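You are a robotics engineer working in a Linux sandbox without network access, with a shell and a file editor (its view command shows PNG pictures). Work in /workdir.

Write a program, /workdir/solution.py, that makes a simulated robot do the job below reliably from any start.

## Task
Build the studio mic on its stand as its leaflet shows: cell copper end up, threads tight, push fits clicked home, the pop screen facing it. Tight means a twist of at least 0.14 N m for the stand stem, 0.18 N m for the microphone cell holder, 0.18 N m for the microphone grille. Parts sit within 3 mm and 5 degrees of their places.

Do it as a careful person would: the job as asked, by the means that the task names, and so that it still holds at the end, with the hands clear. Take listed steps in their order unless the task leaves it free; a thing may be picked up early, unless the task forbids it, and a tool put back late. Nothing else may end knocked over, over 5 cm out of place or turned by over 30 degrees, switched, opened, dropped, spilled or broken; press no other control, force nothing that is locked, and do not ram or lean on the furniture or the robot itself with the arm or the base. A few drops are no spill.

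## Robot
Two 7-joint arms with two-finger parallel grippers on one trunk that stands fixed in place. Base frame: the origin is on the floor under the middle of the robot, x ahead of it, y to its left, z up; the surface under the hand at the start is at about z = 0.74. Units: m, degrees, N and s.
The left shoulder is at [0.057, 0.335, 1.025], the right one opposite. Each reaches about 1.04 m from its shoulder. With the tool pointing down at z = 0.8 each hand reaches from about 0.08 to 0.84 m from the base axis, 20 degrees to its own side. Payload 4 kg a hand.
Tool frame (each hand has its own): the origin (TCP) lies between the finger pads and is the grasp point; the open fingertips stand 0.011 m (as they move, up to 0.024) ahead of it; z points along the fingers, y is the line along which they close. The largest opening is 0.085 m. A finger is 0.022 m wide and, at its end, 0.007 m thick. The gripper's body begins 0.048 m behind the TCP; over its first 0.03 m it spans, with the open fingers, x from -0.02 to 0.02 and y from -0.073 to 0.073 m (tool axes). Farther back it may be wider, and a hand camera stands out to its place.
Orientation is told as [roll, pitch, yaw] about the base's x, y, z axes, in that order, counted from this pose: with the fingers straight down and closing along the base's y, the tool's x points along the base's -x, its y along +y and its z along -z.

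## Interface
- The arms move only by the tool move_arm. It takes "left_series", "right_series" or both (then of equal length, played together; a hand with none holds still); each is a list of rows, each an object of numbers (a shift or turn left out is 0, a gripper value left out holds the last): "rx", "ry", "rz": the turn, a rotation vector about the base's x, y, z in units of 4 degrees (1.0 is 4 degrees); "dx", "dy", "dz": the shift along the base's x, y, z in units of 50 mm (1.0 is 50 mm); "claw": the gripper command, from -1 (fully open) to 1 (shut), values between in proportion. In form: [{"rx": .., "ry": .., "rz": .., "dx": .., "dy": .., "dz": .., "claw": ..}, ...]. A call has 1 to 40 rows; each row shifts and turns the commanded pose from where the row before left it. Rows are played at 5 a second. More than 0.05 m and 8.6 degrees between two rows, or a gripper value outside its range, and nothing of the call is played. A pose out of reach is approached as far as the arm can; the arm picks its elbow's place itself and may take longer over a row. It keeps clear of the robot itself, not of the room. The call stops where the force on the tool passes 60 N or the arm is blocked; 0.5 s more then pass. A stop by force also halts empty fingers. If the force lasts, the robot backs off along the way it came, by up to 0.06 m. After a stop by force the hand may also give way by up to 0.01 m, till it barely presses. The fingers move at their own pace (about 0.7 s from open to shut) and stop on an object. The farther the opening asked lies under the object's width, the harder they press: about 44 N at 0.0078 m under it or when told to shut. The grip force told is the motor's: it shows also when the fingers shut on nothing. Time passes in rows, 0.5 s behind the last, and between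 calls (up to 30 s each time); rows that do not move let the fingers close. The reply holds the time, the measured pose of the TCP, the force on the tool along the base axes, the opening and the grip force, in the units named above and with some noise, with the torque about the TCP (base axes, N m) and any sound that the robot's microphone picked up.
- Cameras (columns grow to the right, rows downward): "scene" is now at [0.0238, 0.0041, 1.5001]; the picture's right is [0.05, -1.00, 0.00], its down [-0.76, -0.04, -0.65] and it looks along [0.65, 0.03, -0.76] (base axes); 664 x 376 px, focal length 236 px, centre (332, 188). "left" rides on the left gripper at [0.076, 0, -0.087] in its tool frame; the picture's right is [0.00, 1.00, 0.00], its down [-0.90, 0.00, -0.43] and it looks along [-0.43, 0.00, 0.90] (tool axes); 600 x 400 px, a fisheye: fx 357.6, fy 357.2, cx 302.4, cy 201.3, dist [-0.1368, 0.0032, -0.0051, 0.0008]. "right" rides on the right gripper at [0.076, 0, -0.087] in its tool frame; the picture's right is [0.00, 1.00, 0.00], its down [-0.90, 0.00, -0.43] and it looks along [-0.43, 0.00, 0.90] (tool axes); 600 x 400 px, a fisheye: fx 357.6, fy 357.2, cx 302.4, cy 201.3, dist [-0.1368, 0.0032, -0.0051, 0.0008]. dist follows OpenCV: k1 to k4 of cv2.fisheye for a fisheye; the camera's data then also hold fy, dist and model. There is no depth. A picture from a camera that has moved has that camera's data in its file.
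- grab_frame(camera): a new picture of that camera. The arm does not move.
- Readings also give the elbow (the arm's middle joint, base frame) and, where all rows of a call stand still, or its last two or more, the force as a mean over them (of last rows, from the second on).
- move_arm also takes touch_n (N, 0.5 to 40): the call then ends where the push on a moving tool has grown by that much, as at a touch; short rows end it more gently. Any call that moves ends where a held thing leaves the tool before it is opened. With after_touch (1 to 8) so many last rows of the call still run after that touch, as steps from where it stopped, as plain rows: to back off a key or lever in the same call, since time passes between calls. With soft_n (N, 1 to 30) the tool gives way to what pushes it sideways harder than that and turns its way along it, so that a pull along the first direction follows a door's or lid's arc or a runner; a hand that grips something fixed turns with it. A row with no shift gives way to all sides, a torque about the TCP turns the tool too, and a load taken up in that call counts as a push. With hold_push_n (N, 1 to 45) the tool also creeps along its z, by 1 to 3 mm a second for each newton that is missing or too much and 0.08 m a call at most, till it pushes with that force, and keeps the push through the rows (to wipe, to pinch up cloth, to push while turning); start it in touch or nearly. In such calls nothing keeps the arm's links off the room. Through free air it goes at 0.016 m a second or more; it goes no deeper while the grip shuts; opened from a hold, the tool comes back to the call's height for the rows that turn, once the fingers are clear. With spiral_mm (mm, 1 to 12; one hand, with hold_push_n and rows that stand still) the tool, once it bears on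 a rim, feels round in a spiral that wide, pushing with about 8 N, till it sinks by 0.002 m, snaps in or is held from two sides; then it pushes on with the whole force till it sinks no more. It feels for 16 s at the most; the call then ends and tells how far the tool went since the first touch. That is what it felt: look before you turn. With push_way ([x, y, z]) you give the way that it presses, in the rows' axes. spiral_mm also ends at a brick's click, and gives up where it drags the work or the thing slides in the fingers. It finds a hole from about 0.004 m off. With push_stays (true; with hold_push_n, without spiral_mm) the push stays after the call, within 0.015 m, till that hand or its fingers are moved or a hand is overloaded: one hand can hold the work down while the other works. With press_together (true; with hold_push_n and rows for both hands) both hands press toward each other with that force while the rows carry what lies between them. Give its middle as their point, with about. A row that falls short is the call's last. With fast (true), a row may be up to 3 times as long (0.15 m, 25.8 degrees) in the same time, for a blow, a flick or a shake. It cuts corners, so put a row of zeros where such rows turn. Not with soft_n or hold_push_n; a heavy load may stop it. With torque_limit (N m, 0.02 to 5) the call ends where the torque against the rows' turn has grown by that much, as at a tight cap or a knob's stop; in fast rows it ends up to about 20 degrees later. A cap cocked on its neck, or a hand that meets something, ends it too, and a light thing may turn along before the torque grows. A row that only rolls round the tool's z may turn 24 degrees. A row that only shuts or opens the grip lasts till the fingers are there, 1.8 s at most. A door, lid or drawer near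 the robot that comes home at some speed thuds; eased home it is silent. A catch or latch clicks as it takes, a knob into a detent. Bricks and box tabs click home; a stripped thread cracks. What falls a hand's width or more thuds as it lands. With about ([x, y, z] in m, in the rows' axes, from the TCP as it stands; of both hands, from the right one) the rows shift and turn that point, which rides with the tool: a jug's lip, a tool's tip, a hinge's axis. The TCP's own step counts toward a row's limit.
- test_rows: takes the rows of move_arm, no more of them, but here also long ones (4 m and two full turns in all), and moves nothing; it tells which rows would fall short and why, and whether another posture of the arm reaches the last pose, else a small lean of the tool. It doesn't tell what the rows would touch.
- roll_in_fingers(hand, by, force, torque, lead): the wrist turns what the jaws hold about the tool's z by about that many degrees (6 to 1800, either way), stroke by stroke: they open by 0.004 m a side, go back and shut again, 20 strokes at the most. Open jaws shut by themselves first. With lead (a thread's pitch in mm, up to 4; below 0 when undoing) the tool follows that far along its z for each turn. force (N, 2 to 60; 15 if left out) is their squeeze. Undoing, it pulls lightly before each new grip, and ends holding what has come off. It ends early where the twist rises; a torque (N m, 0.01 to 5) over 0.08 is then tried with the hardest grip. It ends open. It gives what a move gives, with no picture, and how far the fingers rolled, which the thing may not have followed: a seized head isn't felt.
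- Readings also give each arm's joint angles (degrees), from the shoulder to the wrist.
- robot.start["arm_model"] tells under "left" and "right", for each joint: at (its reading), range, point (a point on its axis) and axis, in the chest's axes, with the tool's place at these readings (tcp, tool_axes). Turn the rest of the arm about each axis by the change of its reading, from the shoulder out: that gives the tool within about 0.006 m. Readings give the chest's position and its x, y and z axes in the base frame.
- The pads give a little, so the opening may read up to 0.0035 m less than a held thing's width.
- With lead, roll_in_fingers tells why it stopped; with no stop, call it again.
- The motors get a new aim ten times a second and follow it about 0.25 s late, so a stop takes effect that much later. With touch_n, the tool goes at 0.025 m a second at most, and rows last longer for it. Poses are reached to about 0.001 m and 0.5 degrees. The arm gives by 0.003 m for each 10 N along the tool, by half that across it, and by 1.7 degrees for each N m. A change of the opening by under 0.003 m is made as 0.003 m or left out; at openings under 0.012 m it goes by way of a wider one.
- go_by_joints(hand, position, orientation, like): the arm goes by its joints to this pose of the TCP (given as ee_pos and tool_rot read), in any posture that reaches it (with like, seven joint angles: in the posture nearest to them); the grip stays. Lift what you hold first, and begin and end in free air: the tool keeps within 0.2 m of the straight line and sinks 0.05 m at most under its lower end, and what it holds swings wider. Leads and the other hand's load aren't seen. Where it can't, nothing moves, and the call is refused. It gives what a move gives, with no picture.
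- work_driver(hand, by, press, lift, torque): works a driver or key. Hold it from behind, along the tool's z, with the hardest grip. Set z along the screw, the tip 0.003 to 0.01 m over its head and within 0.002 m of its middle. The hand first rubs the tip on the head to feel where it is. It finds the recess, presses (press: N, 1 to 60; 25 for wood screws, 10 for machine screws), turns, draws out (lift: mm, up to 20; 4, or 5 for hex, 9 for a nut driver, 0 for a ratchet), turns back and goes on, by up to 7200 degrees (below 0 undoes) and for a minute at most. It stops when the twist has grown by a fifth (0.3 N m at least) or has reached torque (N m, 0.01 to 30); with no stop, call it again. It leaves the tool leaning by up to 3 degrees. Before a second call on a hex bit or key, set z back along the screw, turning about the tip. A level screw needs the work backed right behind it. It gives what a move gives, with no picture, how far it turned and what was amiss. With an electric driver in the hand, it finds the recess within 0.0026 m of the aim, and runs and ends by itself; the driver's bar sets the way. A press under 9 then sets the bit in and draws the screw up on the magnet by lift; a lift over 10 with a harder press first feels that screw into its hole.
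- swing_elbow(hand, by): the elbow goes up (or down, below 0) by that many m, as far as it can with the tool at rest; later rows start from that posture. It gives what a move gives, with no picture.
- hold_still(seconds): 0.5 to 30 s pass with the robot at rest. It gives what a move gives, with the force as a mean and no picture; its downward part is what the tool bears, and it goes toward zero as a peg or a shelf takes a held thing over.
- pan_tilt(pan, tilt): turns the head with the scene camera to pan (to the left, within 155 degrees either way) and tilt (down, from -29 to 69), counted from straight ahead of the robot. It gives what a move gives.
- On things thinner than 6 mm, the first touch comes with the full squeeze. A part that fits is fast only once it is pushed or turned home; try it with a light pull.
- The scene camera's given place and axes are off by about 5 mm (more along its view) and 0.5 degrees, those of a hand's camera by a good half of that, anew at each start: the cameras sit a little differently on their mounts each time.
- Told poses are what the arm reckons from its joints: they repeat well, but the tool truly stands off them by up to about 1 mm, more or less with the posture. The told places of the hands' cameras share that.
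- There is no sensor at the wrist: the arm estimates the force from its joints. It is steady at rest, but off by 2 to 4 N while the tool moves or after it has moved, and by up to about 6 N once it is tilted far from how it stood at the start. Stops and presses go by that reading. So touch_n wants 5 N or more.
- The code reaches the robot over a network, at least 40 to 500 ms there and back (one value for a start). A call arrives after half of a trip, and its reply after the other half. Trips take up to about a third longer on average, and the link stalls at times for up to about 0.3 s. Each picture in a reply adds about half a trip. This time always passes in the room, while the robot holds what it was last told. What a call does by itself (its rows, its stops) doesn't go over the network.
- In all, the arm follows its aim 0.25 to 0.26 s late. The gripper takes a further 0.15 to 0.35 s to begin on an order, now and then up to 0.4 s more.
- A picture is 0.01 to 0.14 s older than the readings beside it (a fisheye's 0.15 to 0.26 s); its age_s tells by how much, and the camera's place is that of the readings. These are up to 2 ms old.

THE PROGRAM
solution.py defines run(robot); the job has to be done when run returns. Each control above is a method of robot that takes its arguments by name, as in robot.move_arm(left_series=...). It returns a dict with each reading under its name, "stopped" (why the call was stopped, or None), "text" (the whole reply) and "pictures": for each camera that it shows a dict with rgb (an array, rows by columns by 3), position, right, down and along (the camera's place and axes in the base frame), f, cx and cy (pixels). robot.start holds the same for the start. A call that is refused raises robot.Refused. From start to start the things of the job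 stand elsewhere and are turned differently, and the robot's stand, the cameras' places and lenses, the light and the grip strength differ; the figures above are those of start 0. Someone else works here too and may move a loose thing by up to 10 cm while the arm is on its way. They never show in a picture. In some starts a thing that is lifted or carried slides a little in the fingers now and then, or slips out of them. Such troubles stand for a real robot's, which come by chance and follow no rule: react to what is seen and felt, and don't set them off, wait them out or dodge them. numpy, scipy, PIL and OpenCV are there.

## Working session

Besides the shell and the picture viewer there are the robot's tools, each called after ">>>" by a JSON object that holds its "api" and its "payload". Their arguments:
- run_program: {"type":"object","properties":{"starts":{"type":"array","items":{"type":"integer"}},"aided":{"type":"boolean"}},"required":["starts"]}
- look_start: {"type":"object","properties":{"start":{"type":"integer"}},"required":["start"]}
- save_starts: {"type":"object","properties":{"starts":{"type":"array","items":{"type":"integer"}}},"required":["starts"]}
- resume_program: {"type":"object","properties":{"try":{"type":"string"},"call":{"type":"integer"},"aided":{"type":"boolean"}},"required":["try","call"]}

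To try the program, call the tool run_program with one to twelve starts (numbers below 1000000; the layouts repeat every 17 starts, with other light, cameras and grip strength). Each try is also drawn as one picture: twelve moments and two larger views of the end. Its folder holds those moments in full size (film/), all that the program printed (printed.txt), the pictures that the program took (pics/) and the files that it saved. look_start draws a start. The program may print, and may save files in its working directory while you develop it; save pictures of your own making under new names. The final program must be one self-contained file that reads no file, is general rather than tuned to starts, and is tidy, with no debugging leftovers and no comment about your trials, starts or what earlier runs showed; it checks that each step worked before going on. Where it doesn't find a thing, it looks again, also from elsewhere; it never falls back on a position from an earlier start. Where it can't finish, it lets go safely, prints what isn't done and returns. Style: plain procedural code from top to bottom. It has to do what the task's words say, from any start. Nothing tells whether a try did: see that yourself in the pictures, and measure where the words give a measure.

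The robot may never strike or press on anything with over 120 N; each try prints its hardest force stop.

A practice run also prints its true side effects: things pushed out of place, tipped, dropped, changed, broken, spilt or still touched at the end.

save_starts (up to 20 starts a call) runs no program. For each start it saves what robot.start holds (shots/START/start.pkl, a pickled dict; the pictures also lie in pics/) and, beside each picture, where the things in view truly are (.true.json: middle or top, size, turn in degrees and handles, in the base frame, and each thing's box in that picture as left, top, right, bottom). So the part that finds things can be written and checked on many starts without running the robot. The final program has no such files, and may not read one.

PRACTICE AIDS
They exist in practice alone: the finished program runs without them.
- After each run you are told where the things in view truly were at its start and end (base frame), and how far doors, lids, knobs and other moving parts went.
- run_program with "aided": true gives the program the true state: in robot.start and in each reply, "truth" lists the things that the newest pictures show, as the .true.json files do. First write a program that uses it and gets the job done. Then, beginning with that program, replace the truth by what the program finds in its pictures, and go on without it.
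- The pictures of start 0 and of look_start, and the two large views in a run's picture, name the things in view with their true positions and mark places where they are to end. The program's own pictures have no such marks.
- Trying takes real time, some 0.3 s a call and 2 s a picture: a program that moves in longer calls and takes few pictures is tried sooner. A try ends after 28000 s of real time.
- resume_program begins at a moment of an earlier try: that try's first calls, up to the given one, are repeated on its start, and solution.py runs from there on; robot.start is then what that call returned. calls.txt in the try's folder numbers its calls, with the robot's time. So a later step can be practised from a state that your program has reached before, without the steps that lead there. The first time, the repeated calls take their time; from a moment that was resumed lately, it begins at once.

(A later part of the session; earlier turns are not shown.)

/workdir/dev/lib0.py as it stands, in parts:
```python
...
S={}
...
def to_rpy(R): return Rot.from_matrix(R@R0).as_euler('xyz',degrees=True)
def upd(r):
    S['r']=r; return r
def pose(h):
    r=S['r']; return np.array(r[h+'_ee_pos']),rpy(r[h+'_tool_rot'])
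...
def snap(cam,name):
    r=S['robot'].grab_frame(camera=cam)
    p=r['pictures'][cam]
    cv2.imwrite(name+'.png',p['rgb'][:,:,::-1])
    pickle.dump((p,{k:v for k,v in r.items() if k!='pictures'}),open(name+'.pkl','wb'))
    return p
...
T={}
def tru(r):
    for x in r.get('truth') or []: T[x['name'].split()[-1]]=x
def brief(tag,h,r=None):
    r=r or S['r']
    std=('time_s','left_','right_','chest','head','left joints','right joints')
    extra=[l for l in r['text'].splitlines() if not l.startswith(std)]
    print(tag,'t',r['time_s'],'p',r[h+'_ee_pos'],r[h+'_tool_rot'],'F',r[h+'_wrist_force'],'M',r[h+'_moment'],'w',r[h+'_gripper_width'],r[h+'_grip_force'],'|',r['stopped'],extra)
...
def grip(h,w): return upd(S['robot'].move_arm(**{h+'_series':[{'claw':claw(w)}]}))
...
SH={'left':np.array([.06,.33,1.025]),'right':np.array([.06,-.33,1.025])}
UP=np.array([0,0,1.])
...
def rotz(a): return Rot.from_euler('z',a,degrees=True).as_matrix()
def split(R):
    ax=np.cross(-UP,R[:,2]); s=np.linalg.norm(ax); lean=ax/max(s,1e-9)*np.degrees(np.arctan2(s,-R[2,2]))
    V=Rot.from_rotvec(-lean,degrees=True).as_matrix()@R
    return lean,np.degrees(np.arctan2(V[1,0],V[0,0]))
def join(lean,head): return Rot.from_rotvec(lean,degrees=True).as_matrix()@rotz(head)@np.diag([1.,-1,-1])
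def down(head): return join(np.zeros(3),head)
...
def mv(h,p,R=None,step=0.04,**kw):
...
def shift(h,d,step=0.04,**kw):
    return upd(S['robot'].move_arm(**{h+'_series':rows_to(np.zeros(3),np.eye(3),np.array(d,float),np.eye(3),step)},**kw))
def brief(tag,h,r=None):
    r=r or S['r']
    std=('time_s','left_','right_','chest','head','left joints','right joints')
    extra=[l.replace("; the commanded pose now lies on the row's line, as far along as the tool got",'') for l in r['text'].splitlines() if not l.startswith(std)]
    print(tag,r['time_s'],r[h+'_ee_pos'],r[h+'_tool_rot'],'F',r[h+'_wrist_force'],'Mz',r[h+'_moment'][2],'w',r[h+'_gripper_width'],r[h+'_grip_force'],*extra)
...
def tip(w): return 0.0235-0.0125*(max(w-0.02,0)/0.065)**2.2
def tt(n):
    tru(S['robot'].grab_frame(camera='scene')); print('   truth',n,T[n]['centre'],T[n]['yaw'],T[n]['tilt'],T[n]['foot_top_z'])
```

>>> {"api": "run_program", "payload": {"starts": [9], "aided": true}}

```text
start 9: the program ran to its end; ended at 102 s after 45 calls; force stops 0; side effects: none; picture: runs/007_start9/film.png
truly, at the start (base frame, m): microphone stand base middle [0.633, -0.026, 0.755], turned -1.0 degrees; brass spacer middle [0.46, 0.22, 0.744], turned 22.0 degrees; orange rubber damper middle [0.498, -0.276, 0.744], turned -159.0 degrees; copper-topped cell middle [0.491, 0.274, 0.765], turned 49.0 degrees; red trim ring middle [0.399, 0.209, 0.744], turned 169.0 degrees; yellow foam liner middle [0.46, -0.105, 0.754], turned -75.0 degrees; stand stem middle [0.487, 0.151, 0.753], turned 92.0 degrees; microphone cell holder middle [0.513, 0.028, 0.761], turned 121.0 degrees; blue microphone sleeve middle [0.411, 0.004, 0.761], turned -97.0 degrees; microphone preamplifier middle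 [0.592, 0.194, 0.759], turned -7.0 degrees; microphone capsule middle [0.661, -0.262, 0.751], turned -111.0 degrees; microphone grille middle [0.681, -0.132, 0.763], turned -80.0 degrees; pop screen middle [0.707, 0.227, 0.855], turned -94.0 degrees
truly, at the end (base frame, m): microphone stand base middle [0.633, -0.026, 0.755], turned -1.0 degrees; brass spacer middle [0.46, 0.22, 0.744], turned 22.0 degrees; orange rubber damper middle [0.498, -0.276, 0.744], turned -159.0 degrees; copper-topped cell middle [0.491, 0.274, 0.765], turned 49.0 degrees; red trim ring middle [0.394, 0.212, 0.744], turned 159.0 degrees; yellow foam liner middle [0.46, -0.105, 0.754], turned -75.0 degrees; stand stem middle [0.747, 0.083, 0.753], turned 0.0 degrees; microphone cell holder middle [0.513, 0.028, 0.761], turned 121.0 degrees; blue microphone sleeve middle [0.411, 0.004, 0.761], turned -97.0 degrees; microphone preamplifier middle [0.592, 0.194, 0.759], turned -7.0 degrees; microphone capsule middle [0.661, -0.262, 0.751], turned -111.0 degrees; microphone grille middle [0.681, -0.132, 0.763], turned -80.0 degrees; pop screen middle [0.707, 0.227, 0.855], turned -94.0 degrees; microphone leaflet middle [0.856, 0.007, 0.873], turned -89.0 degrees; peg board middle [0.705, 0.202, 0.754], turned -94.0 degrees; valve guard middle [0.595, -0.56, 0.881], turned -90.0 degrees
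2] F [1.0, 1.6, -0.7] Mz -0.16 w 0.0258 36.9
put 33.9 [0.3549, 0.1036, 0.858] [-2.5, 58.7, 85.3] F [0.4, 1.9, -1.6] Mz -0.09 w 0.0258 36.8 the left upper arm leant on something, up to 68 N hardest press of base, trunk or arm so far: 67 N stops so far: 2 stopped in row 3 (left hand): the arm was blocked (upper arm on something outside); the commanded pose is now the measured one
   q [-18  44 -15 133 -77  49 175] [0.3371, 0.4279, 1.3262]
   truth stem [0.377, 0.163, 0.753] 163.0 90 [0.737, 0.769]
   q [ 37  24  13 120  -9  37  41] [0.2001, 0.2298, 1.4089]
g1 44.5 [0.3767, 0.1628, 0.7677] [0.1, -0.3, 119.9] F [0.0, 0.9, -0.5] Mz -0.11 w 0.0327 36.2 hardest press of base, trunk or arm so far: 67 N stops so far: 2
g2 50.3 [0.377, 0.1628, 0.7672] [0.1, 0.0, -150.2] F [-0.2, 0.0, 0.2] Mz -0.03 w 0.0323 36.7 hardest press of base, trunk or arm so far: 67 N stops so far: 2
above 56.1 [0.6321, -0.027, 0.8021] [-0.2, 0.1, -150.2] F [-0.9, 1.9, -0.9] Mz 0.04 w 0.0323 37.2 hardest press of base, trunk or arm so far: 67 N stops so far: 2
touch 58.7 [0.6331, -0.0268, 0.7949] [-0.2, 0.1, -150.2] F [0.1, 1.8, 1.0] Mz 0.0 w 0.0323 37.0 hardest press of base, trunk or arm so far: 67 N stops so far: 2 stopped in row 6 (left hand): the force on the tool changed by as much as was asked
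spiral 68.6 [0.6414, -0.0236, 0.7948] [0.3, 0.5, -150.6] F [2.2, 0.9, 3.8] Mz 0.08 w 0.0323 37.0 the left tool went since the first touch: [0.0083, 0.0034, -0.0001] hardest press of base, trunk or arm so far: 67 N stops so far: 2
   truth stem [0.627, -0.019, 0.781] 74.0 89 [0.766, 0.797]
roll 93.5 [0.64, -0.0178, 0.7865] [-0.7, -0.9, 169.4] F [0.6, 3.0, -1.1] Mz -0.03 w 0.0 29.5 hardest press of base, trunk or arm so far: 67 N stops so far: 2 fingers rolled: 220.0 strokes: 2 stopped: the grip shut on nothing
   q [ 38  66  21  43 -20  74 -12] [0.3688, 0.098, 1.1911]
   truth stem [0.747, 0.083, 0.753] 0.0 90 [0.736, 0.77]
roll 96.2 [0.6402, -0.0178, 0.787] [-0.6, -0.8, 169.4] F [-0.4, 1.9, 0.6] Mz 0.12 w 0.0 30.0 hardest press of base, trunk or arm so far: 67 N stops so far: 2 fingers rolled: 0.0 strokes: 0 stopped: the jaws are shut, and hold nothing
   truth stem [0.747, 0.083, 0.753] 0.0 90 [0.736, 0.77]
roll 99.0 [0.6402, -0.0178, 0.7869] [-0.6, -0.9, 169.4] F [-0.8, 1.5, 0.2] Mz 0.11 w 0.0 29.3 hardest press of base, trunk or arm so far: 67 N stops so far: 2 fingers rolled: 0.0 strokes: 0 stopped: the jaws are shut, and hold nothing
   truth stem [0.747, 0.083, 0.753] 0.0 90 [0.736, 0.77]
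```

```bash
cd /workdir; cat $(ls -d runs/* | tail -1)/printed.txt
```

```text
   q [18  8 16 97 -2 75 88] [0.1181, -0.3171, 1.4409]
[[-0.03  1.    0.02]
 [ 0.87  0.03 -0.5 ]
 [-0.5   0.   -0.87]]
   q [ 23  32  28 108 -56  58 -53] [0.2691, 0.2479, 1.3812]
settle 9.7 [0.4876, 0.1472, 0.8868] [0.3, -29.9, -88.1] F [-0.5, 1.6, -0.2] Mz 0.0 w 0.0505 0.0
settle 11.1 [0.4876, 0.1472, 0.8868] [0.3, -29.9, -88.1] F [-0.5, 1.6, -0.2] Mz -0.01 w 0.0505 0.1
settle 12.4 [0.4875, 0.1472, 0.8868] [0.3, -29.9, -88.1] F [-0.5, 1.6, -0.1] Mz -0.02 w 0.0505 0.0
step 0.0003 13.4 [0.4875, 0.1472, 0.8868] [0.3, -29.9, -88.1] F [-0.5, 1.6, -0.2] Mz -0.02 w 0.0505 0.0
step 0.0003 14.4 [0.4883, 0.1479, 0.8867] [0.2, -29.9, -88.0] F [0.3, 2.8, -1.0] Mz -0.04 w 0.0505 0.0
step -0.0003 15.4 [0.4882, 0.1474, 0.8871] [0.3, -29.9, -88.1] F [0.1, 2.1, -0.4] Mz -0.02 w 0.0505 0.1
step -0.0003 16.5 [0.4881, 0.1474, 0.887] [0.3, -29.9, -88.1] F [0.2, 2.2, -0.4] Mz -0.01 w 0.0505 0.0
step -0.001 17.5 [0.4863, 0.1462, 0.8869] [0.3, -30.0, -88.1] F [-0.1, 1.6, -1.6] Mz 0.04 w 0.0505 0.0
step 0 18.5 [0.4865, 0.1464, 0.887] [0.3, -29.9, -88.1] F [-0.1, 1.6, -1.6] Mz 0.07 w 0.0505 0.1
step 0.001 19.5 [0.4877, 0.1475, 0.8871] [0.3, -29.9, -88.1] F [0.0, 1.3, -0.2] Mz -0.02 w 0.0505 0.0
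grip 22.5 [0.4873, 0.1473, 0.7674] [-0.3, -30.0, -87.9] F [0.4, 0.7, -1.0] Mz -0.1 w 0.0258 36.8
   q [-19  45 -12 134 -77  52 176] [0.3381, 0.4298, 1.324]
turned 30.7 [0.3602, 0.1133, 0.8597] [-0.1, 60.0, 90.2] F [1.0, 1.6, -0.7] Mz -0.16 w 0.0258 36.9
put 33.9 [0.3549, 0.1036, 0.858] [-2.5, 58.7, 85.3] F [0.4, 1.9, -1.6] Mz -0.09 w 0.0258 36.8 the left upper arm leant on something, up to 68 N hardest press of base, trunk or arm so far: 67 N stops so far: 2 stopped in row 3 (left hand): the arm was blocked (upper arm on something outside); the commanded pose is now the measured one
   q [-18  44 -15 133 -77  49 175] [0.3371, 0.4279, 1.3262]
   truth stem [0.377, 0.163, 0.753] 163.0 90 [0.737, 0.769]
   q [ 37  24  13 120  -9  37  41] [0.2001, 0.2298, 1.4089]
g1 44.5 [0.3767, 0.1628, 0.7677] [0.1, -0.3, 119.9] F [0.0, 0.9, -0.5] Mz -0.11 w 0.0327 36.2 hardest press of base, trunk or arm so far: 67 N stops so far: 2
g2 50.3 [0.377, 0.1628, 0.7672] [0.1, 0.0, -150.2] F [-0.2, 0.0, 0.2] Mz -0.03 w 0.0323 36.7 hardest press of base, trunk or arm so far: 67 N stops so far: 2
above 56.1 [0.6321, -0.027, 0.8021] [-0.2, 0.1, -150.2] F [-0.9, 1.9, -0.9] Mz 0.04 w 0.0323 37.2 hardest press of base, trunk or arm so far: 67 N stops so far: 2
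touch 58.7 [0.6331, -0.0268, 0.7949] [-0.2, 0.1, -150.2] F [0.1, 1.8, 1.0] Mz 0.0 w 0.0323 37.0 hardest press of base, trunk or arm so far: 67 N stops so far: 2 stopped in row 6 (left hand): the force on the tool changed by as much as was asked
spiral 68.6 [0.6414, -0.0236, 0.7948] [0.3, 0.5, -150.6] F [2.2, 0.9, 3.8] Mz 0.08 w 0.0323 37.0 the left tool went since the first touch: [0.0083, 0.0034, -0.0001] hardest press of base, trunk or arm so far: 67 N stops so far: 2
   truth stem [0.627, -0.019, 0.781] 74.0 89 [0.766, 0.797]
roll 93.5 [0.64, -0.0178, 0.7865] [-0.7, -0.9, 169.4] F [0.6, 3.0, -1.1] Mz -0.03 w 0.0 29.5 hardest press of base, trunk or arm so far: 67 N stops so far: 2 fingers rolled: 220.0 strokes: 2 stopped: the grip shut on nothing
   q [ 38  66  21  43 -20  74 -12] [0.3688, 0.098, 1.1911]
   truth stem [0.747, 0.083, 0.753] 0.0 90 [0.736, 0.77]
roll 96.2 [0.6402, -0.0178, 0.787] [-0.6, -0.8, 169.4] F [-0.4, 1.9, 0.6] Mz 0.12 w 0.0 30.0 hardest press of base, trunk or arm so far: 67 N stops so far: 2 fingers rolled: 0.0 strokes: 0 stopped: the jaws are shut, and hold nothing
   truth stem [0.747, 0.083, 0.753] 0.0 90 [0.736, 0.77]
roll 99.0 [0.6402, -0.0178, 0.7869] [-0.6, -0.9, 169.4] F [-0.8, 1.5, 0.2] Mz 0.11 w 0.0 29.3 hardest press of base, trunk or arm so far: 67 N stops so far: 2 fingers rolled: 0.0 strokes: 0 stopped: the jaws are shut, and hold nothing
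   truth stem [0.747, 0.083, 0.753] 0.0 90 [0.736, 0.77]
```

```bash
cd /workdir; cat >> dev/lib0.py <<'E'
def unit(v): return v/np.linalg.norm(v)
def ik(h,p,R,sw=0):
    s=1 if h=='right' else -1; w=p-R[:,2]*0.3096-SH[h]; d=np.linalg.norm(w); L1,L2=.4208,.3143
    if d>L1+L2-.002: return None,None
    e=w/d; a=(L1*L1-L2*L2+d*d)/2/d; top=unit(UP-e*e[2]); side=np.cross(top,e)*s
    E=e*a+np.sqrt(L1*L1-a*a)*(top*np.cos(np.radians(sw))+side*np.sin(np.radians(sw)))
    u=E/L1; f=(w-E)/L2; n=unit(np.cross(u,f))
    A=Rot.from_matrix(np.c_[np.cross(n,u),n,u]).as_euler('ZYZ',degrees=True)
    B=Rot.from_matrix(np.c_[np.cross(n,f),n,f].T@R@rotz(180)).as_euler('ZYZ',degrees=True)
    return np.array([s*A[0],A[1],-s*A[2],np.degrees(np.arccos(u@f)),-s*B[0],B[1],-s*B[2]]),E+SH[h]
def swivel(h):
    p,R=pose(h); s=1 if h=='right' else -1; e=unit(p-R[:,2]*0.3096-SH[h]); top=unit(UP-e*e[2]); side=np.cross(top,e)*s
    E=np.array(S['r'][h+'_elbow'])-SH[h]; return np.degrees(np.arctan2(E@side,E@top))
def jt(h): print('   q',np.round(S['r'][h+'_joint angles']).astype(int),'elbow y',S['r'][h+'_elbow'][1],'sw %.0f'%swivel(h))
E
python3 - <<'E'
import sys; sys.path.insert(0,'dev')
from lib0 import *
for s in (0,1,6,9,10,15):
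    d=pickle.load(open(f'shots/{s}/start.pkl','rb')); upd(d)
    for h in ('left','right'): jt(h); print('     ',ik(h,*pose(h),swivel(h))[0].round())
for s,pts in ((0,[(151,287),(222,136),(520,145)]),(1,[(154,290),(236,101),(585,112)]),(6,[(174,293),(245,128)]),(9,[(160,298),(207,125),(495,102)]),(10,[(132,333),(222,117),(635,145)])):
    c=pickle.load(open(f'shots/{s}/start.pkl','rb'))['pictures']['scene']
    for u,v in pts:
        d=c['along']+c['right']*(u-332)/c['f']+c['down']*(v-188)/c['f']; print(s,(c['position']+d*(0.74-c['position'][2])/d[2]).round(3)[:2],end=' ')
    print()
for hd in range(0,360,30):
    u=rotz(hd)[:,0]; R2=join(-np.cross(UP,u)*58,hd); q,E=ik('left',np.array([.40,.1,.76]),R2)
    print(hd,None if q is None else (q.round(),E.round(2)))
E
```

```text
   q [-29  12 -37  89   7  82 171] elbow y 0.3772 sw -11
      [-34.  12. -43.  90.   8.  82. 170.]
   q [ 45  18   0  77   0  84 135] elbow y -0.239 sw -1
      [ 43.  19.  -3.  77.   1.  84. 134.]
   q [-12   7 -32  89   4  85 160] elbow y 0.346 sw -7
      [-19.   7. -41.  90.   4.  85. 158.]
   q [ 25   8 -13  80   2  92 142] elbow y -0.311 sw -4
      [ 19.   8. -20.  81.   3.  92. 141.]
   q [  38   23   67   89  -21   82 -149] elbow y 0.233 sw 28
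      [  34.   24.   63.   87.  -22.   82. -150.]
   q [ 12  21 -26  78   9  83 142] elbow y -0.304 sw -13
      [ 10.  21. -30.  79.  10.  83. 141.]
   q [  42   14   65   79  -13   95 -159] elbow y 0.266 sw 19
      [  37.   15.   59.   78.  -13.   94. -160.]
   q [ 37  12  -4  74   1  94 140] elbow y -0.2821 sw -3
      [ 33.  12.  -8.  74.   2.  94. 139.]
   q [  58   22   80   85  -21   90 -160] elbow y 0.1989 sw 31
      [  54.   23.   75.   84.  -22.   90. -161.]
   q [ -3  14 -36  75   8  94 149] elbow y -0.3419 sw -13
      [ -7.  14. -41.  76.   9.  94. 148.]
   q [-39  20 -80  82  20  94 142] elbow y 0.425 sw -30
      [-44.  19. -85.  83.  19.  95. 141.]
   q [-22  29 -59  79  25  85 144] elbow y -0.412 sw -32
      [-24.  29. -62.  80.  25.  86. 143.]
0 [0.241 0.58 ] 0 [1.004 0.63 ] 0 [ 1.009 -0.891] 
1 [0.201 0.481] 1 [0.991 0.448] 1 [ 0.967 -1.018] 
6 [0.178 0.52 ] 6 [1.041 0.59 ] 
9 [0.205 0.488] 9 [0.997 0.496] 9 [ 1.002 -1.023] 
10 [0.184 0.474] 10 [0.967 0.501] 10 [ 0.917 -1.009] 
0 (array([ 71.,  64.,   0., 141., 121.,  69., 154.]), array([ 0.18, -0.03,  1.21]))
30 (array([  73.,   60.,    0.,  118.,   76.,   59., -177.]), array([ 0.17, -0.02,  1.24]))
60 (array([  65.,   64.,    0.,   93.,   46.,   73., -160.]), array([ 0.22, -0.01,  1.21]))
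90 (array([  55.,   71.,   -0.,   70.,   29.,   92., -159.]), array([0.29, 0.  , 1.17]))
120 (array([  44.,   77.,    0.,   51.,   14.,  108., -167.]), array([0.35, 0.04, 1.12]))
150 (array([ 32.,  79.,  -0.,  45.,  -2., 113., 178.]), array([0.41, 0.11, 1.1 ]))
180 (array([ 21.,  76.,   0.,  55., -18., 105., 164.]), array([0.44, 0.18, 1.13]))
210 (array([ 10.,  69.,   0.,  76., -33.,  87., 158.]), array([0.45, 0.26, 1.18]))
240 (array([  0.,  62.,   0.,  99., -52.,  68., 163.]), array([0.43, 0.33, 1.22]))
270 (array([  -5.,   60.,   -0.,  124.,  -87.,   58., -175.]), array([0.42, 0.36, 1.24]))
300 (array([   1.,   68.,    0.,  147., -132.,   80., -150.]), array([0.45, 0.33, 1.18]))
330 (array([ 41.,  81.,  -0., 157., 170., 115., 170.]), array([0.37, 0.06, 1.09]))
```

```bash
cd /workdir; cat > dev/e4.py <<'E'
def upright(h,n,gz,spot,hd,w,th=35):
    c=np.array(T[n]['centre']); yw=T[n]['yaw']+(90 if n=='sleeve' else 0); a=rotz(yw)[:,0]; L=T[n]['size'][2]
    g=c+a*(gz-L/2); k=tip(w)-0.008
    R=join(np.cross(UP,a)*th,yw); p=g-R[:,2]*k
    mv(h,p+[0,0,0.12],R); jt(h); grip(h,w+0.025)
    mv(h,p,R); grip(h,0); brief('grip',h); snap(h,'inhand_'+n)
    shift(h,[0,0,0.1])
    spot=np.array(spot); u=rotz(hd)[:,0]
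    R2=join(-np.cross(UP,u)*(90-th),hd); p2=spot+[0,0,gz]-R2[:,2]*k
    print(ik(h,p2,R2)[0].round())
    mv(h,p2+[0,0,0.1],R2); jt(h); brief('turned',h)
    mv(h,p2+[0,0,0.008],R2); shift(h,[0,0,-0.014],step=0.002,touch_n=5); brief('put',h); jt(h)
    grip(h,w+0.03); shift(h,[0,0,0.1]); tt(n)
def take(h,n,gz,w,hd):
    c=np.array(T[n]['centre']); p=np.array([c[0],c[1],0.74+gz+tip(w)])
    mv(h,p+[0,0,0.08],down(hd-90)); jt(h); grip(h,w+0.02); mv(h,p); grip(h,0); brief('g1',h); grip(h,w+0.012)
    mv(h,p,down(hd)); grip(h,0); brief('g2',h); snap(h,'held_'+n)
    shift(h,[0,0,0.08]); return p[2]
def run(robot):
    S['robot']=robot; upd(robot.start); tru(robot.start); h='left'
    mv('right',[0.35,-0.45,1.08],down(60)); jt('right')
    upright(h,'stem',0.012,[0.34,0.12,0.74],60,0.026)
    z=take(h,'stem',0.004,0.026,0)
    b=np.array(T['base']['centre']); q=np.array([b[0],b[1],z+0.028+0.006])
    mv(h,q+[0,0,0.05],down(0)); mv(h,q,down(0)); mv(h,q,down(0)); brief('above',h); snap(h,'above')
    shift(h,[0,0,-0.02],step=0.002,touch_n=5); brief('touch',h)
    upd(robot.move_arm(left_series=[{}]*5,hold_push_n=8,spiral_mm=4)); brief('spiral',h); tt('stem')
    upd(robot.roll_in_fingers(hand=h,by=720,force=20,torque=0.2,lead=1.25)); brief('roll',h); jt(h); tt('stem')
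    upd(robot.roll_in_fingers(hand=h,by=720,force=20,torque=0.2,lead=1.25)); brief('roll',h); tt('stem')
    upd(robot.roll_in_fingers(hand=h,by=720,force=20,torque=0.2,lead=1.25)); brief('roll',h); tt('stem')
    snap(h,'after'); shift(h,[0,0,0.1]);
E
cat dev/lib0.py dev/e4.py > solution.py
```

```text
(no output)
```

>>> {"api": "run_program", "payload": {"starts": [9], "aided": true}}

```text
start 9: the program ran to its end; ended at 194 s after 37 calls; force stops 0; side effects: none; picture: runs/008_start9/film.png
truly, at the start (base frame, m): microphone stand base middle [0.633, -0.026, 0.755], turned -1.0 degrees; brass spacer middle [0.46, 0.22, 0.744], turned 22.0 degrees; orange rubber damper middle [0.498, -0.276, 0.744], turned -159.0 degrees; copper-topped cell middle [0.491, 0.274, 0.765], turned 49.0 degrees; red trim ring middle [0.399, 0.209, 0.744], turned 169.0 degrees; yellow foam liner middle [0.46, -0.105, 0.754], turned -75.0 degrees; stand stem middle [0.487, 0.151, 0.753], turned 92.0 degrees; microphone cell holder middle [0.513, 0.028, 0.761], turned 121.0 degrees; blue microphone sleeve middle [0.411, 0.004, 0.761], turned -97.0 degrees; microphone preamplifier middle [0.592, 0.194, 0.759], turned -7.0 degrees; microphone capsule middle [0.661, -0.262, 0.751], turned -111.0 degrees; microphone grille middle [0.681, -0.132, 0.763], turned -80.0 degrees; pop screen middle [0.707, 0.227, 0.855], turned -94.0 degrees
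truly, at the end (base frame, m): microphone stand base middle [0.632, -0.026, 0.755], turned -1.0 degrees; brass spacer middle [0.46, 0.22, 0.744], turned 22.0 degrees; orange rubber damper middle [0.498, -0.276, 0.744], turned -159.0 degrees; copper-topped cell middle [0.491, 0.274, 0.765], turned 49.0 degrees; red trim ring middle [0.399, 0.209, 0.744], turned 169.0 degrees; yellow foam liner middle [0.46, -0.105, 0.754], turned -75.0 degrees; stand stem middle [0.632, -0.026, 0.782], turned -111.0 degrees; microphone cell holder middle [0.513, 0.028, 0.761], turned 121.0 degrees; blue microphone sleeve middle [0.411, 0.004, 0.761], turned -97.0 degrees; microphone preamplifier middle [0.592, 0.194, 0.759], turned -7.0 degrees; microphone capsule middle [0.661, -0.262, 0.751], turned -111.0 degrees; microphone grille middle [0.681, -0.132, 0.763], turned -80.0 degrees; pop screen middle [0.707, 0.227, 0.855], turned -94.0 degrees; microphone leaflet middle [0.856, 0.008, 0.873], turned -89.0 degrees; peg board middle [0.705, 0.202, 0.754], turned -94.0 degrees; brass thumb nut middle [0.595, -0.463, 0.895], turned -90.0 degrees
   q [  3   0  26 100   0  80  82] elbow y -0.3361 sw -1
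   q [ 19  34  27 110 -60  61 -46] elbow y 0.2589 sw 14
grip 12.8 [0.4881, 0.1475, 0.7674] [0.2, -33.9, -88.1] F [1.3, 0.6, 5.7] Mz -0.13 w 0.0258 37.2
[  72.   60.   -0.  101.   41.   68. -165.]
   q [  94   51   35  104   20   65 -136] elbow y -0.0 sw 25
turned 19.6 [0.3344, 0.1085, 0.8613] [0.5, 54.9, -119.4] F [-1.8, -0.6, -1.9] Mz -0.29 w 0.0258 37.0
put 23.1 [0.334, 0.1093, 0.7626] [-0.2, 54.9, -120.3] F [-0.9, -0.6, 0.5] Mz 0.01 w 0.0258 36.6 stopped in row 6 (left hand): the force on the tool changed by as much as was asked
   q [  92   64   31  103   16   56 -140] elbow y -0.0481 sw 27
   truth stem [0.341, 0.121, 0.764] -120.0 0 [0.74, 0.788]
   q [ 17  26 -25 120  18  38  36] elbow y 0.282 sw -12
g1 37.6 [0.3406, 0.1215, 0.7678] [-0.1, -0.1, 90.0] F [-0.4, 0.3, 0.2] Mz -0.03 w 0.0258 36.7
g2 43.4 [0.3411, 0.1215, 0.7675] [0.1, -0.1, 179.8] F [0.1, 1.0, 0.2] Mz 0.03 w 0.0258 37.0
above 50.2 [0.6325, -0.0255, 0.8011] [-0.1, 0.0, 179.9] F [0.9, -0.3, -1.6] Mz -0.01 w 0.0258 36.6
touch 53.4 [0.6329, -0.0261, 0.7909] [-0.1, 0.0, 179.9] F [0.5, 0.5, -0.8] Mz 0.03 w 0.0258 37.1 stopped in row 8 (left hand): the force on the tool changed by as much as was asked
spiral 60.1 [0.6322, -0.026, 0.7907] [0.2, 1.1, 180.0] F [-2.0, 0.5, 0.1] Mz -0.01 w 0.0258 36.6 the left tool went since the first touch: [-0.0008, 0.0003, -0.0002] stopped in row 5 (left hand): it sank and bears again, or is held from two sides; the commanded pose is now the measured one
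   truth stem [0.632, -0.026, 0.787] -120.0 0 [0.763, 0.811]
roll 111.4 [0.6317, -0.0256, 0.7885] [-1.1, -1.0, -0.1] F [-0.7, 0.6, -0.3] Mz -0.02 w 0.0391 0.1 fingers rolled: 720.0 strokes: 5
   q [ 22  66 -30  48  28  70 135] elbow y 0.1939 sw -29
   truth stem [0.632, -0.026, 0.785] -120.0 0 [0.761, 0.809]
roll 178.7 [0.632, -0.0251, 0.786] [-1.7, 0.5, 63.4] F [-0.2, -1.1, -0.4] Mz 0.03 w 0.0391 0.0 fingers rolled: 683.0 strokes: 6 stopped: the twist at the wrist rose to the torque asked for
   truth stem [0.632, -0.026, 0.782] -112.0 0 [0.758, 0.806]
roll 191.4 [0.6326, -0.0248, 0.7865] [-0.9, 0.3, 56.4] F [-0.2, 0.6, -0.7] Mz -0.02 w 0.0395 0.0 fingers rolled: 2.0 strokes: 2 stopped: the twist at the wrist rose to the torque asked for
   truth stem [0.632, -0.026, 0.782] -111.0 0 [0.758, 0.806]
```

```bash
cd /workdir; head -10 $(ls -d runs/* | tail -1)/printed.txt
```

```text
   q [  3   0  26 100   0  80  82] elbow y -0.3361 sw -1
   q [ 19  34  27 110 -60  61 -46] elbow y 0.2589 sw 14
grip 12.8 [0.4881, 0.1475, 0.7674] [0.2, -33.9, -88.1] F [1.3, 0.6, 5.7] Mz -0.13 w 0.0258 37.2
[  72.   60.   -0.  101.   41.   68. -165.]
   q [  94   51   35  104   20   65 -136] elbow y -0.0 sw 25
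turned 19.6 [0.3344, 0.1085, 0.8613] [0.5, 54.9, -119.4] F [-1.8, -0.6, -1.9] Mz -0.29 w 0.0258 37.0
put 23.1 [0.334, 0.1093, 0.7626] [-0.2, 54.9, -120.3] F [-0.9, -0.6, 0.5] Mz 0.01 w 0.0258 36.6 stopped in row 6 (left hand): the force on the tool changed by as much as was asked
   q [  92   64   31  103   16   56 -140] elbow y -0.0481 sw 27
   truth stem [0.341, 0.121, 0.764] -120.0 0 [0.74, 0.788]
   q [ 17  26 -25 120  18  38  36] elbow y 0.282 sw -12
```

```bash
cd /workdir; python3 - <<'E'
s=open('dev/e4.py').read()
open('dev/lib0.py','a').write(s[:s.index('def run')].replace("print(ik(h,p2,R2)[0].round())","").replace("jt(h); ","").replace("; jt(h)","").replace("brief('g1',h); ","").replace("; brief('turned',h)","")+'''
def park(h): mv(h,pose(h)[0]*[1,1,0]+[0,0,max(0.97,pose(h)[0][2])]); mv(h,[0.42,0.27 if h=='left' else -0.33,1.08],down(-60 if h=='left' else 60))
def place(h,n,z,top,hd,parent='base',push=None,spiral=None):
    b=np.array(T[parent]['centre'])+[0.0004,0,0]; q=np.array([b[0],b[1],z+top+0.005])
    p=pose(h)[0]; mv(h,[p[0],p[1],max(q[2]+0.01,p[2])])
    mv(h,q+[0,0,0.01],down(hd)); mv(h,q,down(hd)); mv(h,q,down(hd)); brief(n+' above',h); snap(h,'above_'+n)
    shift(h,[0,0,-0.06],step=0.002,touch_n=5); brief('touch',h); print('   foot',round(pose(h)[0][2]-z,4)); tt(n)
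    if push: upd(S['robot'].move_arm(**{h+'_series':[{}]*10},hold_push_n=push,**({'spiral_mm':spiral} if spiral else {}))); brief('push',h); tt(n)
def leave(h,n,w):
    grip(h,w+0.025); shift(h,[0,0,0.03]); snap(h,'after_'+n); tt(n)
def begin(robot):
    S['robot']=robot; upd(robot.hold_still(seconds=0.5)); tru(robot.grab_frame(camera='scene'))
''')
E
cat > dev/e5.py <<'E'
def run(robot):
    begin(robot); h='left'
    z=take(h,'spacer',0.002,0.03,-20); place(h,'spacer',z,0.066,-20); leave(h,'spacer',0.03); park(h)
    h='right'
    z=take(h,'damper',0.002,0.038,40); place(h,'damper',z,0.066,30); leave(h,'damper',0.038); shift(h,[0,0,.06])
    upright(h,'holder',0.010,[0.33,-0.14,0.74],-60,0.042)
    z=take(h,'holder',0.003,0.042,60); place(h,'holder',z,0.066,30,push=8,spiral=4)
    upd(robot.roll_in_fingers(hand=h,by=1800,force=20,torque=0.3,lead=1.25)); brief('roll',h); tt('holder'); tt('stem'); tt('base')
    leave(h,'holder',0.042); shift(h,[0,0,.06]); park(h); h='left'
    z=take(h,'cell',0.038,0.014,-20); place(h,'cell',z,0.118,-20); leave(h,'cell',0.014); park(h); h='right'
    upright(h,'sleeve',0.045,[0.33,-0.14,0.74],-60,0.042)
    z=take(h,'sleeve',0.040,0.042,60); place(h,'sleeve',z,0.135,30,push=15)
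    upd(robot.move_arm(right_series=[{}]*10,hold_push_n=30)); brief('push',h); tt('sleeve')
    leave(h,'sleeve',0.042)
E
cat dev/lib0.py dev/e5.py > solution.py
```

```text
(no output)
```

>>> {"api": "resume_program", "payload": {"try": "008_start9", "call": 37, "aided": true}}

```text
start 9: the program ran to its end; ended at 465 s after 144 calls; force stops 0; side effects: mc sleeve is still touched; picture: runs/009_start9/film.png
truly, at the start (base frame, m): microphone stand base middle [0.633, -0.026, 0.755], turned -1.0 degrees; brass spacer middle [0.46, 0.22, 0.744], turned 22.0 degrees; orange rubber damper middle [0.498, -0.276, 0.744], turned -159.0 degrees; copper-topped cell middle [0.491, 0.274, 0.765], turned 49.0 degrees; red trim ring middle [0.399, 0.209, 0.744], turned 169.0 degrees; yellow foam liner middle [0.46, -0.105, 0.754], turned -75.0 degrees; stand stem middle [0.487, 0.151, 0.753], turned 92.0 degrees; microphone cell holder middle [0.513, 0.028, 0.761], turned 121.0 degrees; blue microphone sleeve middle [0.411, 0.004, 0.761], turned -97.0 degrees; microphone preamplifier middle [0.592, 0.194, 0.759], turned -7.0 degrees; microphone capsule middle [0.661, -0.262, 0.751], turned -111.0 degrees; microphone grille middle [0.681, -0.132, 0.763], turned -80.0 degrees; pop screen middle [0.707, 0.227, 0.855], turned -94.0 degrees
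truly, at the end (base frame, m): microphone stand base middle [0.632, -0.026, 0.755], turned -1.0 degrees; orange rubber damper middle [0.633, -0.025, 0.792], turned -169.0 degrees; copper-topped cell middle [0.644, -0.034, 0.829], turned 51.0 degrees; red trim ring middle [0.399, 0.209, 0.744], turned 169.0 degrees; yellow foam liner middle [0.46, -0.105, 0.754], turned -75.0 degrees; stand stem middle [0.632, -0.026, 0.782], turned -111.0 degrees; microphone cell holder middle [0.739, -0.019, 0.77], turned 44.0 degrees; blue microphone sleeve middle [0.64, -0.03, 0.827], turned 88.0 degrees; microphone preamplifier middle [0.592, 0.194, 0.759], turned -7.0 degrees; microphone capsule middle [0.661, -0.262, 0.751], turned -111.0 degrees; microphone grille middle [0.681, -0.132, 0.763], turned -80.0 degrees; pop screen middle [0.707, 0.227, 0.855], turned -94.0 degrees; microphone leaflet middle [0.856, 0.008, 0.873], turned -89.0 degrees; peg board middle [0.705, 0.202, 0.754], turned -94.0 degrees; orange tray middle [0.677, -0.35, 0.754], turned -90.0 degrees; brass thumb nut middle [0.595, -0.463, 0.895], turned -90.0 degrees
0.6, 0.9, 0.7] Mz 0.08 w 0.0452 36.5 stopped in row 7 (right hand): the force on the tool changed by as much as was asked
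   foot 0.0644
   truth holder [0.621, -0.023, 0.822] 68.0 103 [0.788, 0.857]
push 328.6 [0.6433, -0.0274, 0.8253] [0.1, 0.2, -151.2] F [-1.7, -0.6, -0.1] Mz -0.06 w 0.0448 35.1 the right tool went since the first touch: [0.0104, -0.0011, -0.0044] stopped in row 10 (right hand): it sank and bears again, or is held from two sides; the commanded pose is now the measured one
   truth holder [0.632, -0.024, 0.823] 99.0 88 [0.796, 0.85]
roll 353.3 [0.6394, -0.0218, 0.8264] [-0.6, 0.4, -150.9] F [1.8, 2.1, 0.7] Mz 0.0 w 0.0076 36.8 fingers rolled: 180.0 strokes: 2 stopped: the grip shut on nothing
   truth holder [0.739, -0.019, 0.77] 44.0 0 [0.74, 0.8]
   truth stem [0.632, -0.026, 0.782] -111.0 0 [0.758, 0.806]
   truth base [0.632, -0.026, 0.755] -1.0 0 [0.74, 0.771]
   truth holder [0.739, -0.019, 0.77] 44.0 0 [0.74, 0.8]
g2 377.6 [0.4919, 0.2747, 0.8013] [0.0, 0.4, 159.7] F [-0.4, 0.0, -0.6] Mz 0.08 w 0.0141 37.1
cell above 385.6 [0.633, -0.0265, 0.9239] [-0.4, -0.1, 160.3] F [0.6, 0.2, -1.2] Mz -0.01 w 0.0141 36.9
touch 392.9 [0.6332, -0.0266, 0.8674] [-0.4, 0.1, 160.3] F [-1.1, 1.5, 2.3] Mz -0.04 w 0.0141 37.0
   foot 0.0659
   truth cell [0.633, -0.026, 0.831] 51.0 0 [0.806, 0.857]
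   truth cell [0.633, -0.026, 0.831] 51.0 0 [0.806, 0.857]
grip 409.2 [0.4311, 0.0018, 0.7721] [0.2, -35.0, 172.7] F [0.1, -0.9, -0.4] Mz -0.21 w 0.0422 36.9
put 421.0 [0.3236, -0.1295, 0.7936] [-0.2, 55.2, 119.7] F [-0.7, -0.1, 0.6] Mz 0.23 w 0.0422 36.2 stopped in row 7 (right hand): the force on the tool changed by as much as was asked
   truth sleeve [0.33, -0.139, 0.773] 120.0 180 [0.74, 0.806]
g2 438.8 [0.3301, -0.1378, 0.8022] [-0.2, -0.2, -119.9] F [0.3, -0.8, -0.8] Mz 0.02 w 0.0414 36.4
sleeve above 446.4 [0.6324, -0.0262, 0.9421] [-0.2, 0.3, -149.8] F [-0.2, -0.7, -0.8] Mz -0.03 w 0.0414 36.8
touch 453.8 [0.6325, -0.0258, 0.8818] [-0.1, 0.2, -149.8] F [-1.7, -0.7, 0.7] Mz 0.08 w 0.0414 37.0
   foot 0.0795
   truth sleeve [0.632, -0.027, 0.853] 90.0 180 [0.82, 0.886]
push 457.1 [0.6335, -0.0255, 0.8578] [-0.2, 0.7, -149.8] F [-2.0, -3.2, 14.1] Mz -0.01 w 0.0414 36.7
   truth sleeve [0.633, -0.026, 0.829] 90.0 179 [0.796, 0.862]
push 460.4 [0.6347, -0.0242, 0.857] [-0.2, 1.1, -149.8] F [-5.4, -5.9, 29.4] Mz -0.06 w 0.0414 36.8
   truth sleeve [0.634, -0.025, 0.829] 89.0 179 [0.795, 0.862]
   truth sleeve [0.64, -0.03, 0.827] 88.0 167 [0.788, 0.866]
```

```bash
cd /workdir; head -c -2900 $(ls -d runs/* | tail -1)/printed.txt
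```

```text
g2 209.4 [0.4601, 0.219, 0.7657] [0.0, 0.0, 159.9] F [0.7, 0.0, -1.0] Mz 0.0 w 0.0293 36.5
spacer above 217.2 [0.6319, -0.0264, 0.8354] [0.0, 0.0, 159.9] F [0.2, 0.4, -0.8] Mz -0.04 w 0.0289 36.8
touch 221.9 [0.6322, -0.0264, 0.8083] [0.0, 0.0, 159.9] F [0.3, 0.9, 1.3] Mz -0.05 w 0.0289 36.3 stopped in row 17 (left hand): the force on the tool changed by as much as was asked
   foot 0.043
   truth spacer [0.632, -0.026, 0.784] 24.0 0 [0.78, 0.788]
   truth spacer [0.632, -0.026, 0.784] 24.0 0 [0.78, 0.788]
g2 246.5 [0.4982, -0.2757, 0.7657] [-0.2, 0.3, -140.0] F [-1.3, 0.1, 1.2] Mz -0.05 w 0.0357 37.0
damper above 254.1 [0.6327, -0.0254, 0.8358] [-0.2, 0.0, -150.1] F [1.1, -0.1, -2.2] Mz -0.06 w 0.0357 36.4
touch 258.1 [0.6323, -0.0254, 0.8138] [0.1, 0.4, -150.1] F [1.5, -1.6, 1.6] Mz 0.07 w 0.0357 37.3 stopped in row 13 (right hand): the force on the tool changed by as much as was asked
   foot 0.049
   truth damper [0.633, -0.026, 0.792] -168.0 0 [0.788, 0.796]
   truth damper [0.633, -0.026, 0.792] -168.0 0 [0.788, 0.796]
grip 272.2 [0.519, 0.0181, 0.7731] [0.0, -34.9, -59.0] F [0.0, -1.2, 3.3] Mz 0.0 w 0.0422 37.0
put 287.2 [0.3434, -0.
```

```bash
cd /workdir; d=runs/009_start9; sed -n 13,19p $d/printed.txt; cat > tile.py <<'E'
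import sys,cv2,numpy as np
cols=int(sys.argv[1]); sc=float(sys.argv[2])
L=[cv2.resize(cv2.imread(f),(int(600*sc),int(400*sc)),interpolation=cv2.INTER_AREA) for f in sys.argv[3:]]
for im,f in zip(L,sys.argv[3:]): cv2.putText(im,f.split('/')[-1][:-4],(3,14),0,.45,(0,0,255),1)
while len(L)%cols: L.append(L[0]*0)
cv2.imwrite('v/a.png',np.vstack([np.hstack(L[i:i+cols]) for i in range(0,len(L),cols)]))
E
python3 tile.py 3 0.8 $d/inhand_holder.png $d/held_holder.png $d/above_spacer.png $d/after_spacer.png runs/008_start9/above.png $d/held_cell.png
```

```text
grip 272.2 [0.519, 0.0181, 0.7731] [0.0, -34.9, -59.0] F [0.0, -1.2, 3.3] Mz 0.0 w 0.0422 37.0
put 287.2 [0.3434, -0.1155, 0.8608] [22.4, 49.5, 148.0] F [-1.3, -0.2, -0.7] Mz 0.23 w 0.0422 36.8
   truth holder [0.251, -0.142, 0.761] 97.0 90 [0.732, 0.79]
g2 304.5 [0.2512, -0.1421, 0.7652] [0.2, -0.1, -120.0] F [-0.8, -0.4, 1.6] Mz -0.15 w 0.0452 36.2
holder above 312.2 [0.6327, -0.026, 0.8359] [0.0, 0.0, -149.7] F [-0.4, 0.4, 0.6] Mz 0.05 w 0.0452 36.6
touch 314.9 [0.633, -0.0263, 0.8297] [0.0, 0.0, -149.7] F [-0.6, 0.9, 0.7] Mz 0.08 w 0.0452 36.5 stopped in row 7 (right hand): the force on the tool changed by as much as was asked
   foot 0.0644
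```

View /workdir/v/a.png

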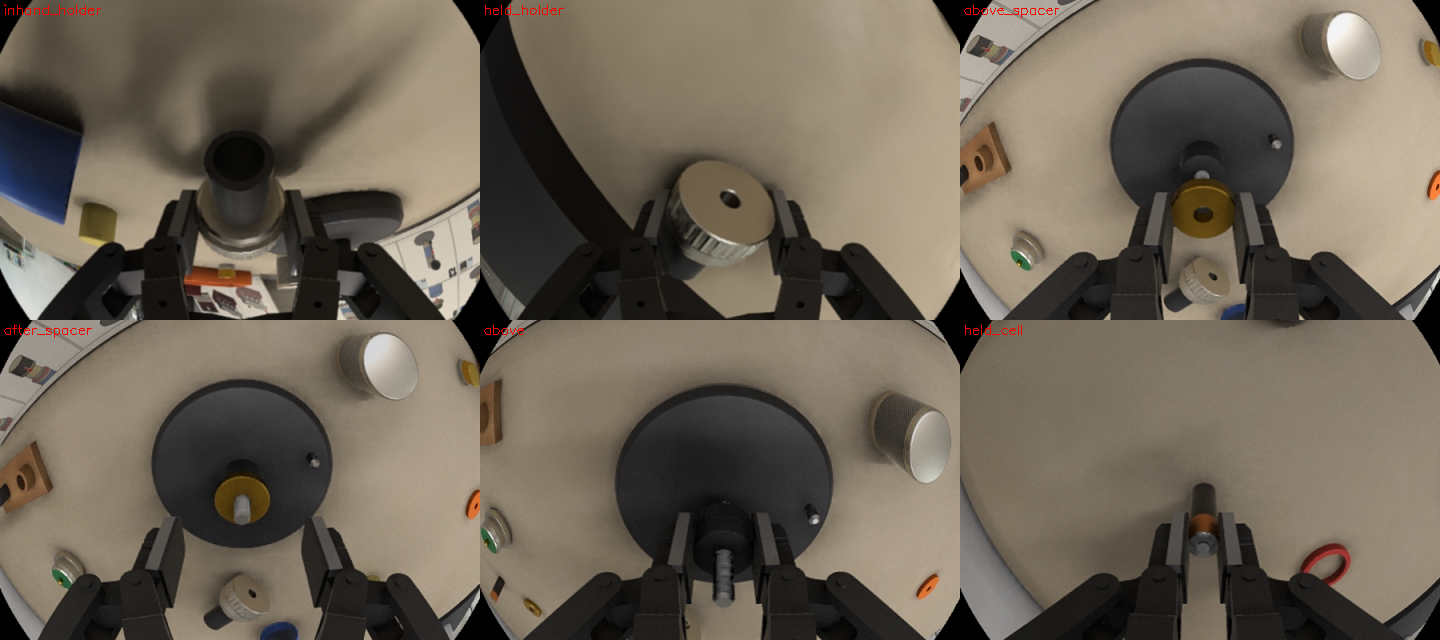

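```bash
cd /workdir; cat > dev/log.py <<'E'

class Logged:
    def __init__(s,r):
        s._r=r; s.start=r.start; s.Refused=r.Refused; s._f=open('log.txt','w'); s._n=0; s._all=[]
    def __getattr__(s,name):
        def f(**kw):
            try: r=getattr(s._r,name)(**kw)
            except s._r.Refused as e:
                s._f.write('REFUSED %s %s\n'%(name,e)); s._f.flush(); raise
            s._n+=1
            hs=[h for h in('left','right') if h+'_series' in kw or kw.get('hand')==h]
            std=('time_s','left_','right_','chest','head','left joints','right joints')
            extra=' / '.join(l.split('; the commanded')[0] for l in r['text'].splitlines() if not l.startswith(std))
            o='%d %s %s %s'%(s._n,r.get('time_s',''),name,' '.join('%s=%s'%(k,len(v) if k.endswith('series') else np.round(v,3).tolist() if not isinstance(v,(str,bool)) else v) for k,v in kw.items()))
            for h in hs:
                if h+'_ee_pos' in r: o+=' p%s r%s q%s ey%.2f F%s Mz%s w%s'%(r[h+'_ee_pos'],r[h+'_tool_rot'],np.round(r[h+'_joint angles']).astype(int).tolist(),r[h+'_elbow'][1],r[h+'_wrist_force'],r[h+'_moment'][2],r[h+'_gripper_width'])
            s._f.write(o.replace(', ',',').replace('_series','')+(' | '+extra if name!='grab_frame' else '')+'\n'); s._f.flush()
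            import pickle
            with open('all.pkl','ab') as g: pickle.dump((s._n,name,kw,{k:v for k,v in r.items() if k!='pictures'},{c:{k:v for k,v in p.items() if k!='rgb'} for c,p in r['pictures'].items()}),g)
            for c,p in r['pictures'].items(): cv2.imwrite('c%04d.png'%s._n,p['rgb'][:,:,::-1],[cv2.IMWRITE_PNG_COMPRESSION,1])
            return r
        return f
_run=run
def run(robot): _run(Logged(robot))
E
grep -n "272" runs/009_start9/calls.txt
cat > dev/e5.py <<'E'
def run(robot):
    begin(robot); h='right'
    shift(h,[0,0,0.1]); k=tip(0.042)-0.008; hd=-60
    spot=np.array([0.33,-0.14,0.74]); u=rotz(hd)[:,0]
    R2=join(-np.cross(UP,u)*55,hd); p2=spot+[0,0,0.01]-R2[:,2]*k
    mv(h,p2+[0,0,0.1],R2); jt(h); brief('turned',h)
    like=ik(h,p2+[0,0,.1],R2,25)[0]; print(like.round())
    upd(robot.go_by_joints(hand=h,position=(p2+[0,0,.1]).tolist(),orientation=to_rpy(R2).tolist(),like=like.tolist())); jt(h); brief('joints',h)
    mv(h,p2+[0,0,0.008],R2); shift(h,[0,0,-0.014],step=0.002,touch_n=5); brief('put',h); jt(h)
    grip(h,0.07); shift(h,[0,0,0.1]); tt('holder')
    z=take(h,'holder',0.003,0.042,60); place(h,'holder',z,0.066,30,push=8,spiral=4)
    upd(robot.roll_in_fingers(hand=h,by=1800,force=20,torque=0.3,lead=1.25)); brief('roll',h); tt('holder'); tt('stem'); tt('base')
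    leave(h,'holder',0.042); shift(h,[0,0,.06]); park(h); h='left'
    z=take(h,'cell',0.038,0.014,-20); place(h,'cell',z,0.118,-20); leave(h,'cell',0.014); park(h); h='right'
    upright(h,'sleeve',0.045,[0.33,-0.14,0.74],-60,0.042)
    z=take(h,'sleeve',0.040,0.042,60); place(h,'sleeve',z,0.135,30,push=15)
    upd(robot.move_arm(right_series=[{}]*10,hold_push_n=30)); brief('push',h); tt('sleeve')
    leave(h,'sleeve',0.042)
E
cat dev/lib0.py dev/e5.py dev/log.py > solution.py
```

```text
86:86 272.2 s move_arm
87:87 272.6 s grab_frame
```

>>> {"api": "resume_program", "payload": {"try": "009_start9", "call": 86, "aided": true}}

```text
start 9: the program crashed; ended at 286 s after 5 calls; force stops 0; side effects: mc tail is still touched; picture: runs/010_start9/film.png
truly, at the start (base frame, m): microphone stand base middle [0.633, -0.026, 0.755], turned -1.0 degrees; brass spacer middle [0.46, 0.22, 0.744], turned 22.0 degrees; orange rubber damper middle [0.498, -0.276, 0.744], turned -159.0 degrees; copper-topped cell middle [0.491, 0.274, 0.765], turned 49.0 degrees; red trim ring middle [0.399, 0.209, 0.744], turned 169.0 degrees; yellow foam liner middle [0.46, -0.105, 0.754], turned -75.0 degrees; stand stem middle [0.487, 0.151, 0.753], turned 92.0 degrees; microphone cell holder middle [0.513, 0.028, 0.761], turned 121.0 degrees; blue microphone sleeve middle [0.411, 0.004, 0.761], turned -97.0 degrees; microphone preamplifier middle [0.592, 0.194, 0.759], turned -7.0 degrees; microphone capsule middle [0.661, -0.262, 0.751], turned -111.0 degrees; microphone grille middle [0.681, -0.132, 0.763], turned -80.0 degrees; pop screen middle [0.707, 0.227, 0.855], turned -94.0 degrees
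truly, at the end (base frame, m): microphone stand base middle [0.632, -0.026, 0.755], turned -1.0 degrees; brass spacer middle [0.632, -0.026, 0.784], turned 23.0 degrees; orange rubber damper middle [0.633, -0.026, 0.792], turned -169.0 degrees; copper-topped cell middle [0.491, 0.274, 0.765], turned 49.0 degrees; red trim ring middle [0.399, 0.209, 0.744], turned 169.0 degrees; yellow foam liner middle [0.46, -0.105, 0.754], turned -75.0 degrees; stand stem middle [0.632, -0.026, 0.782], turned -111.0 degrees; microphone cell holder middle [0.354, -0.123, 0.871], turned 132.0 degrees; blue microphone sleeve middle [0.411, 0.004, 0.761], turned -97.0 degrees; microphone preamplifier middle [0.592, 0.194, 0.759], turned -7.0 degrees; microphone capsule middle [0.661, -0.262, 0.751], turned -111.0 degrees; microphone grille middle [0.681, -0.132, 0.763], turned -80.0 degrees; pop screen middle [0.707, 0.227, 0.855], turned -94.0 degrees; orange tray middle [0.677, -0.35, 0.754], turned -90.0 degrees; brass thumb nut middle [0.595, -0.463, 0.895], turned -90.0 degrees; peg board middle [0.705, 0.202, 0.754], turned -94.0 degrees
   q [ 98 120 139 106 -60 112 -25] elbow y 0.03 sw 145
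turned 285.2 [0.3428, -0.1154, 0.8581] [22.7, 49.3, 148.6] F [-1.2, -0.4, -0.2] Mz 0.22 w 0.0422 36.4 right hand out of reach, approached as far as the arm can: row 23 (row 23: the arm would meet the robot's body; short by 0.005 m and 4.0 degrees)
[  94.   51.   33.  108.   21.   63. -139.]
Traceback (most recent call last):
  File "solution.py", line 172, in run
    def run(robot): _run(Logged(robot))
                    ~~~~^^^^^^^^^^^^^^^
  File "solution.py", line 138, in run
    upd(robot.go_by_joints(hand=h,position=(p2+[0,0,.1]).tolist(),orientation=to_rpy(R2).tolist(),like=like.tolist())); jt(h); brief('joints',h)
        ~~~~~~~~~~~~~~~~~~^^^^^^^^^^^^^^^^^^^^^^^^^^^^^^^^^^^^^^^^^^^^^^^^^^^^^^^^^^^^^^^^^^^^^^^^^^^^^^^^^^^^^^^^^^^
  File "solution.py", line 155, in f
    try: r=getattr(s._r,name)(**kw)
           ~~~~~~~~~~~~~~~~~~^^^^^^
Refused: it found no way there; nothing moved
```

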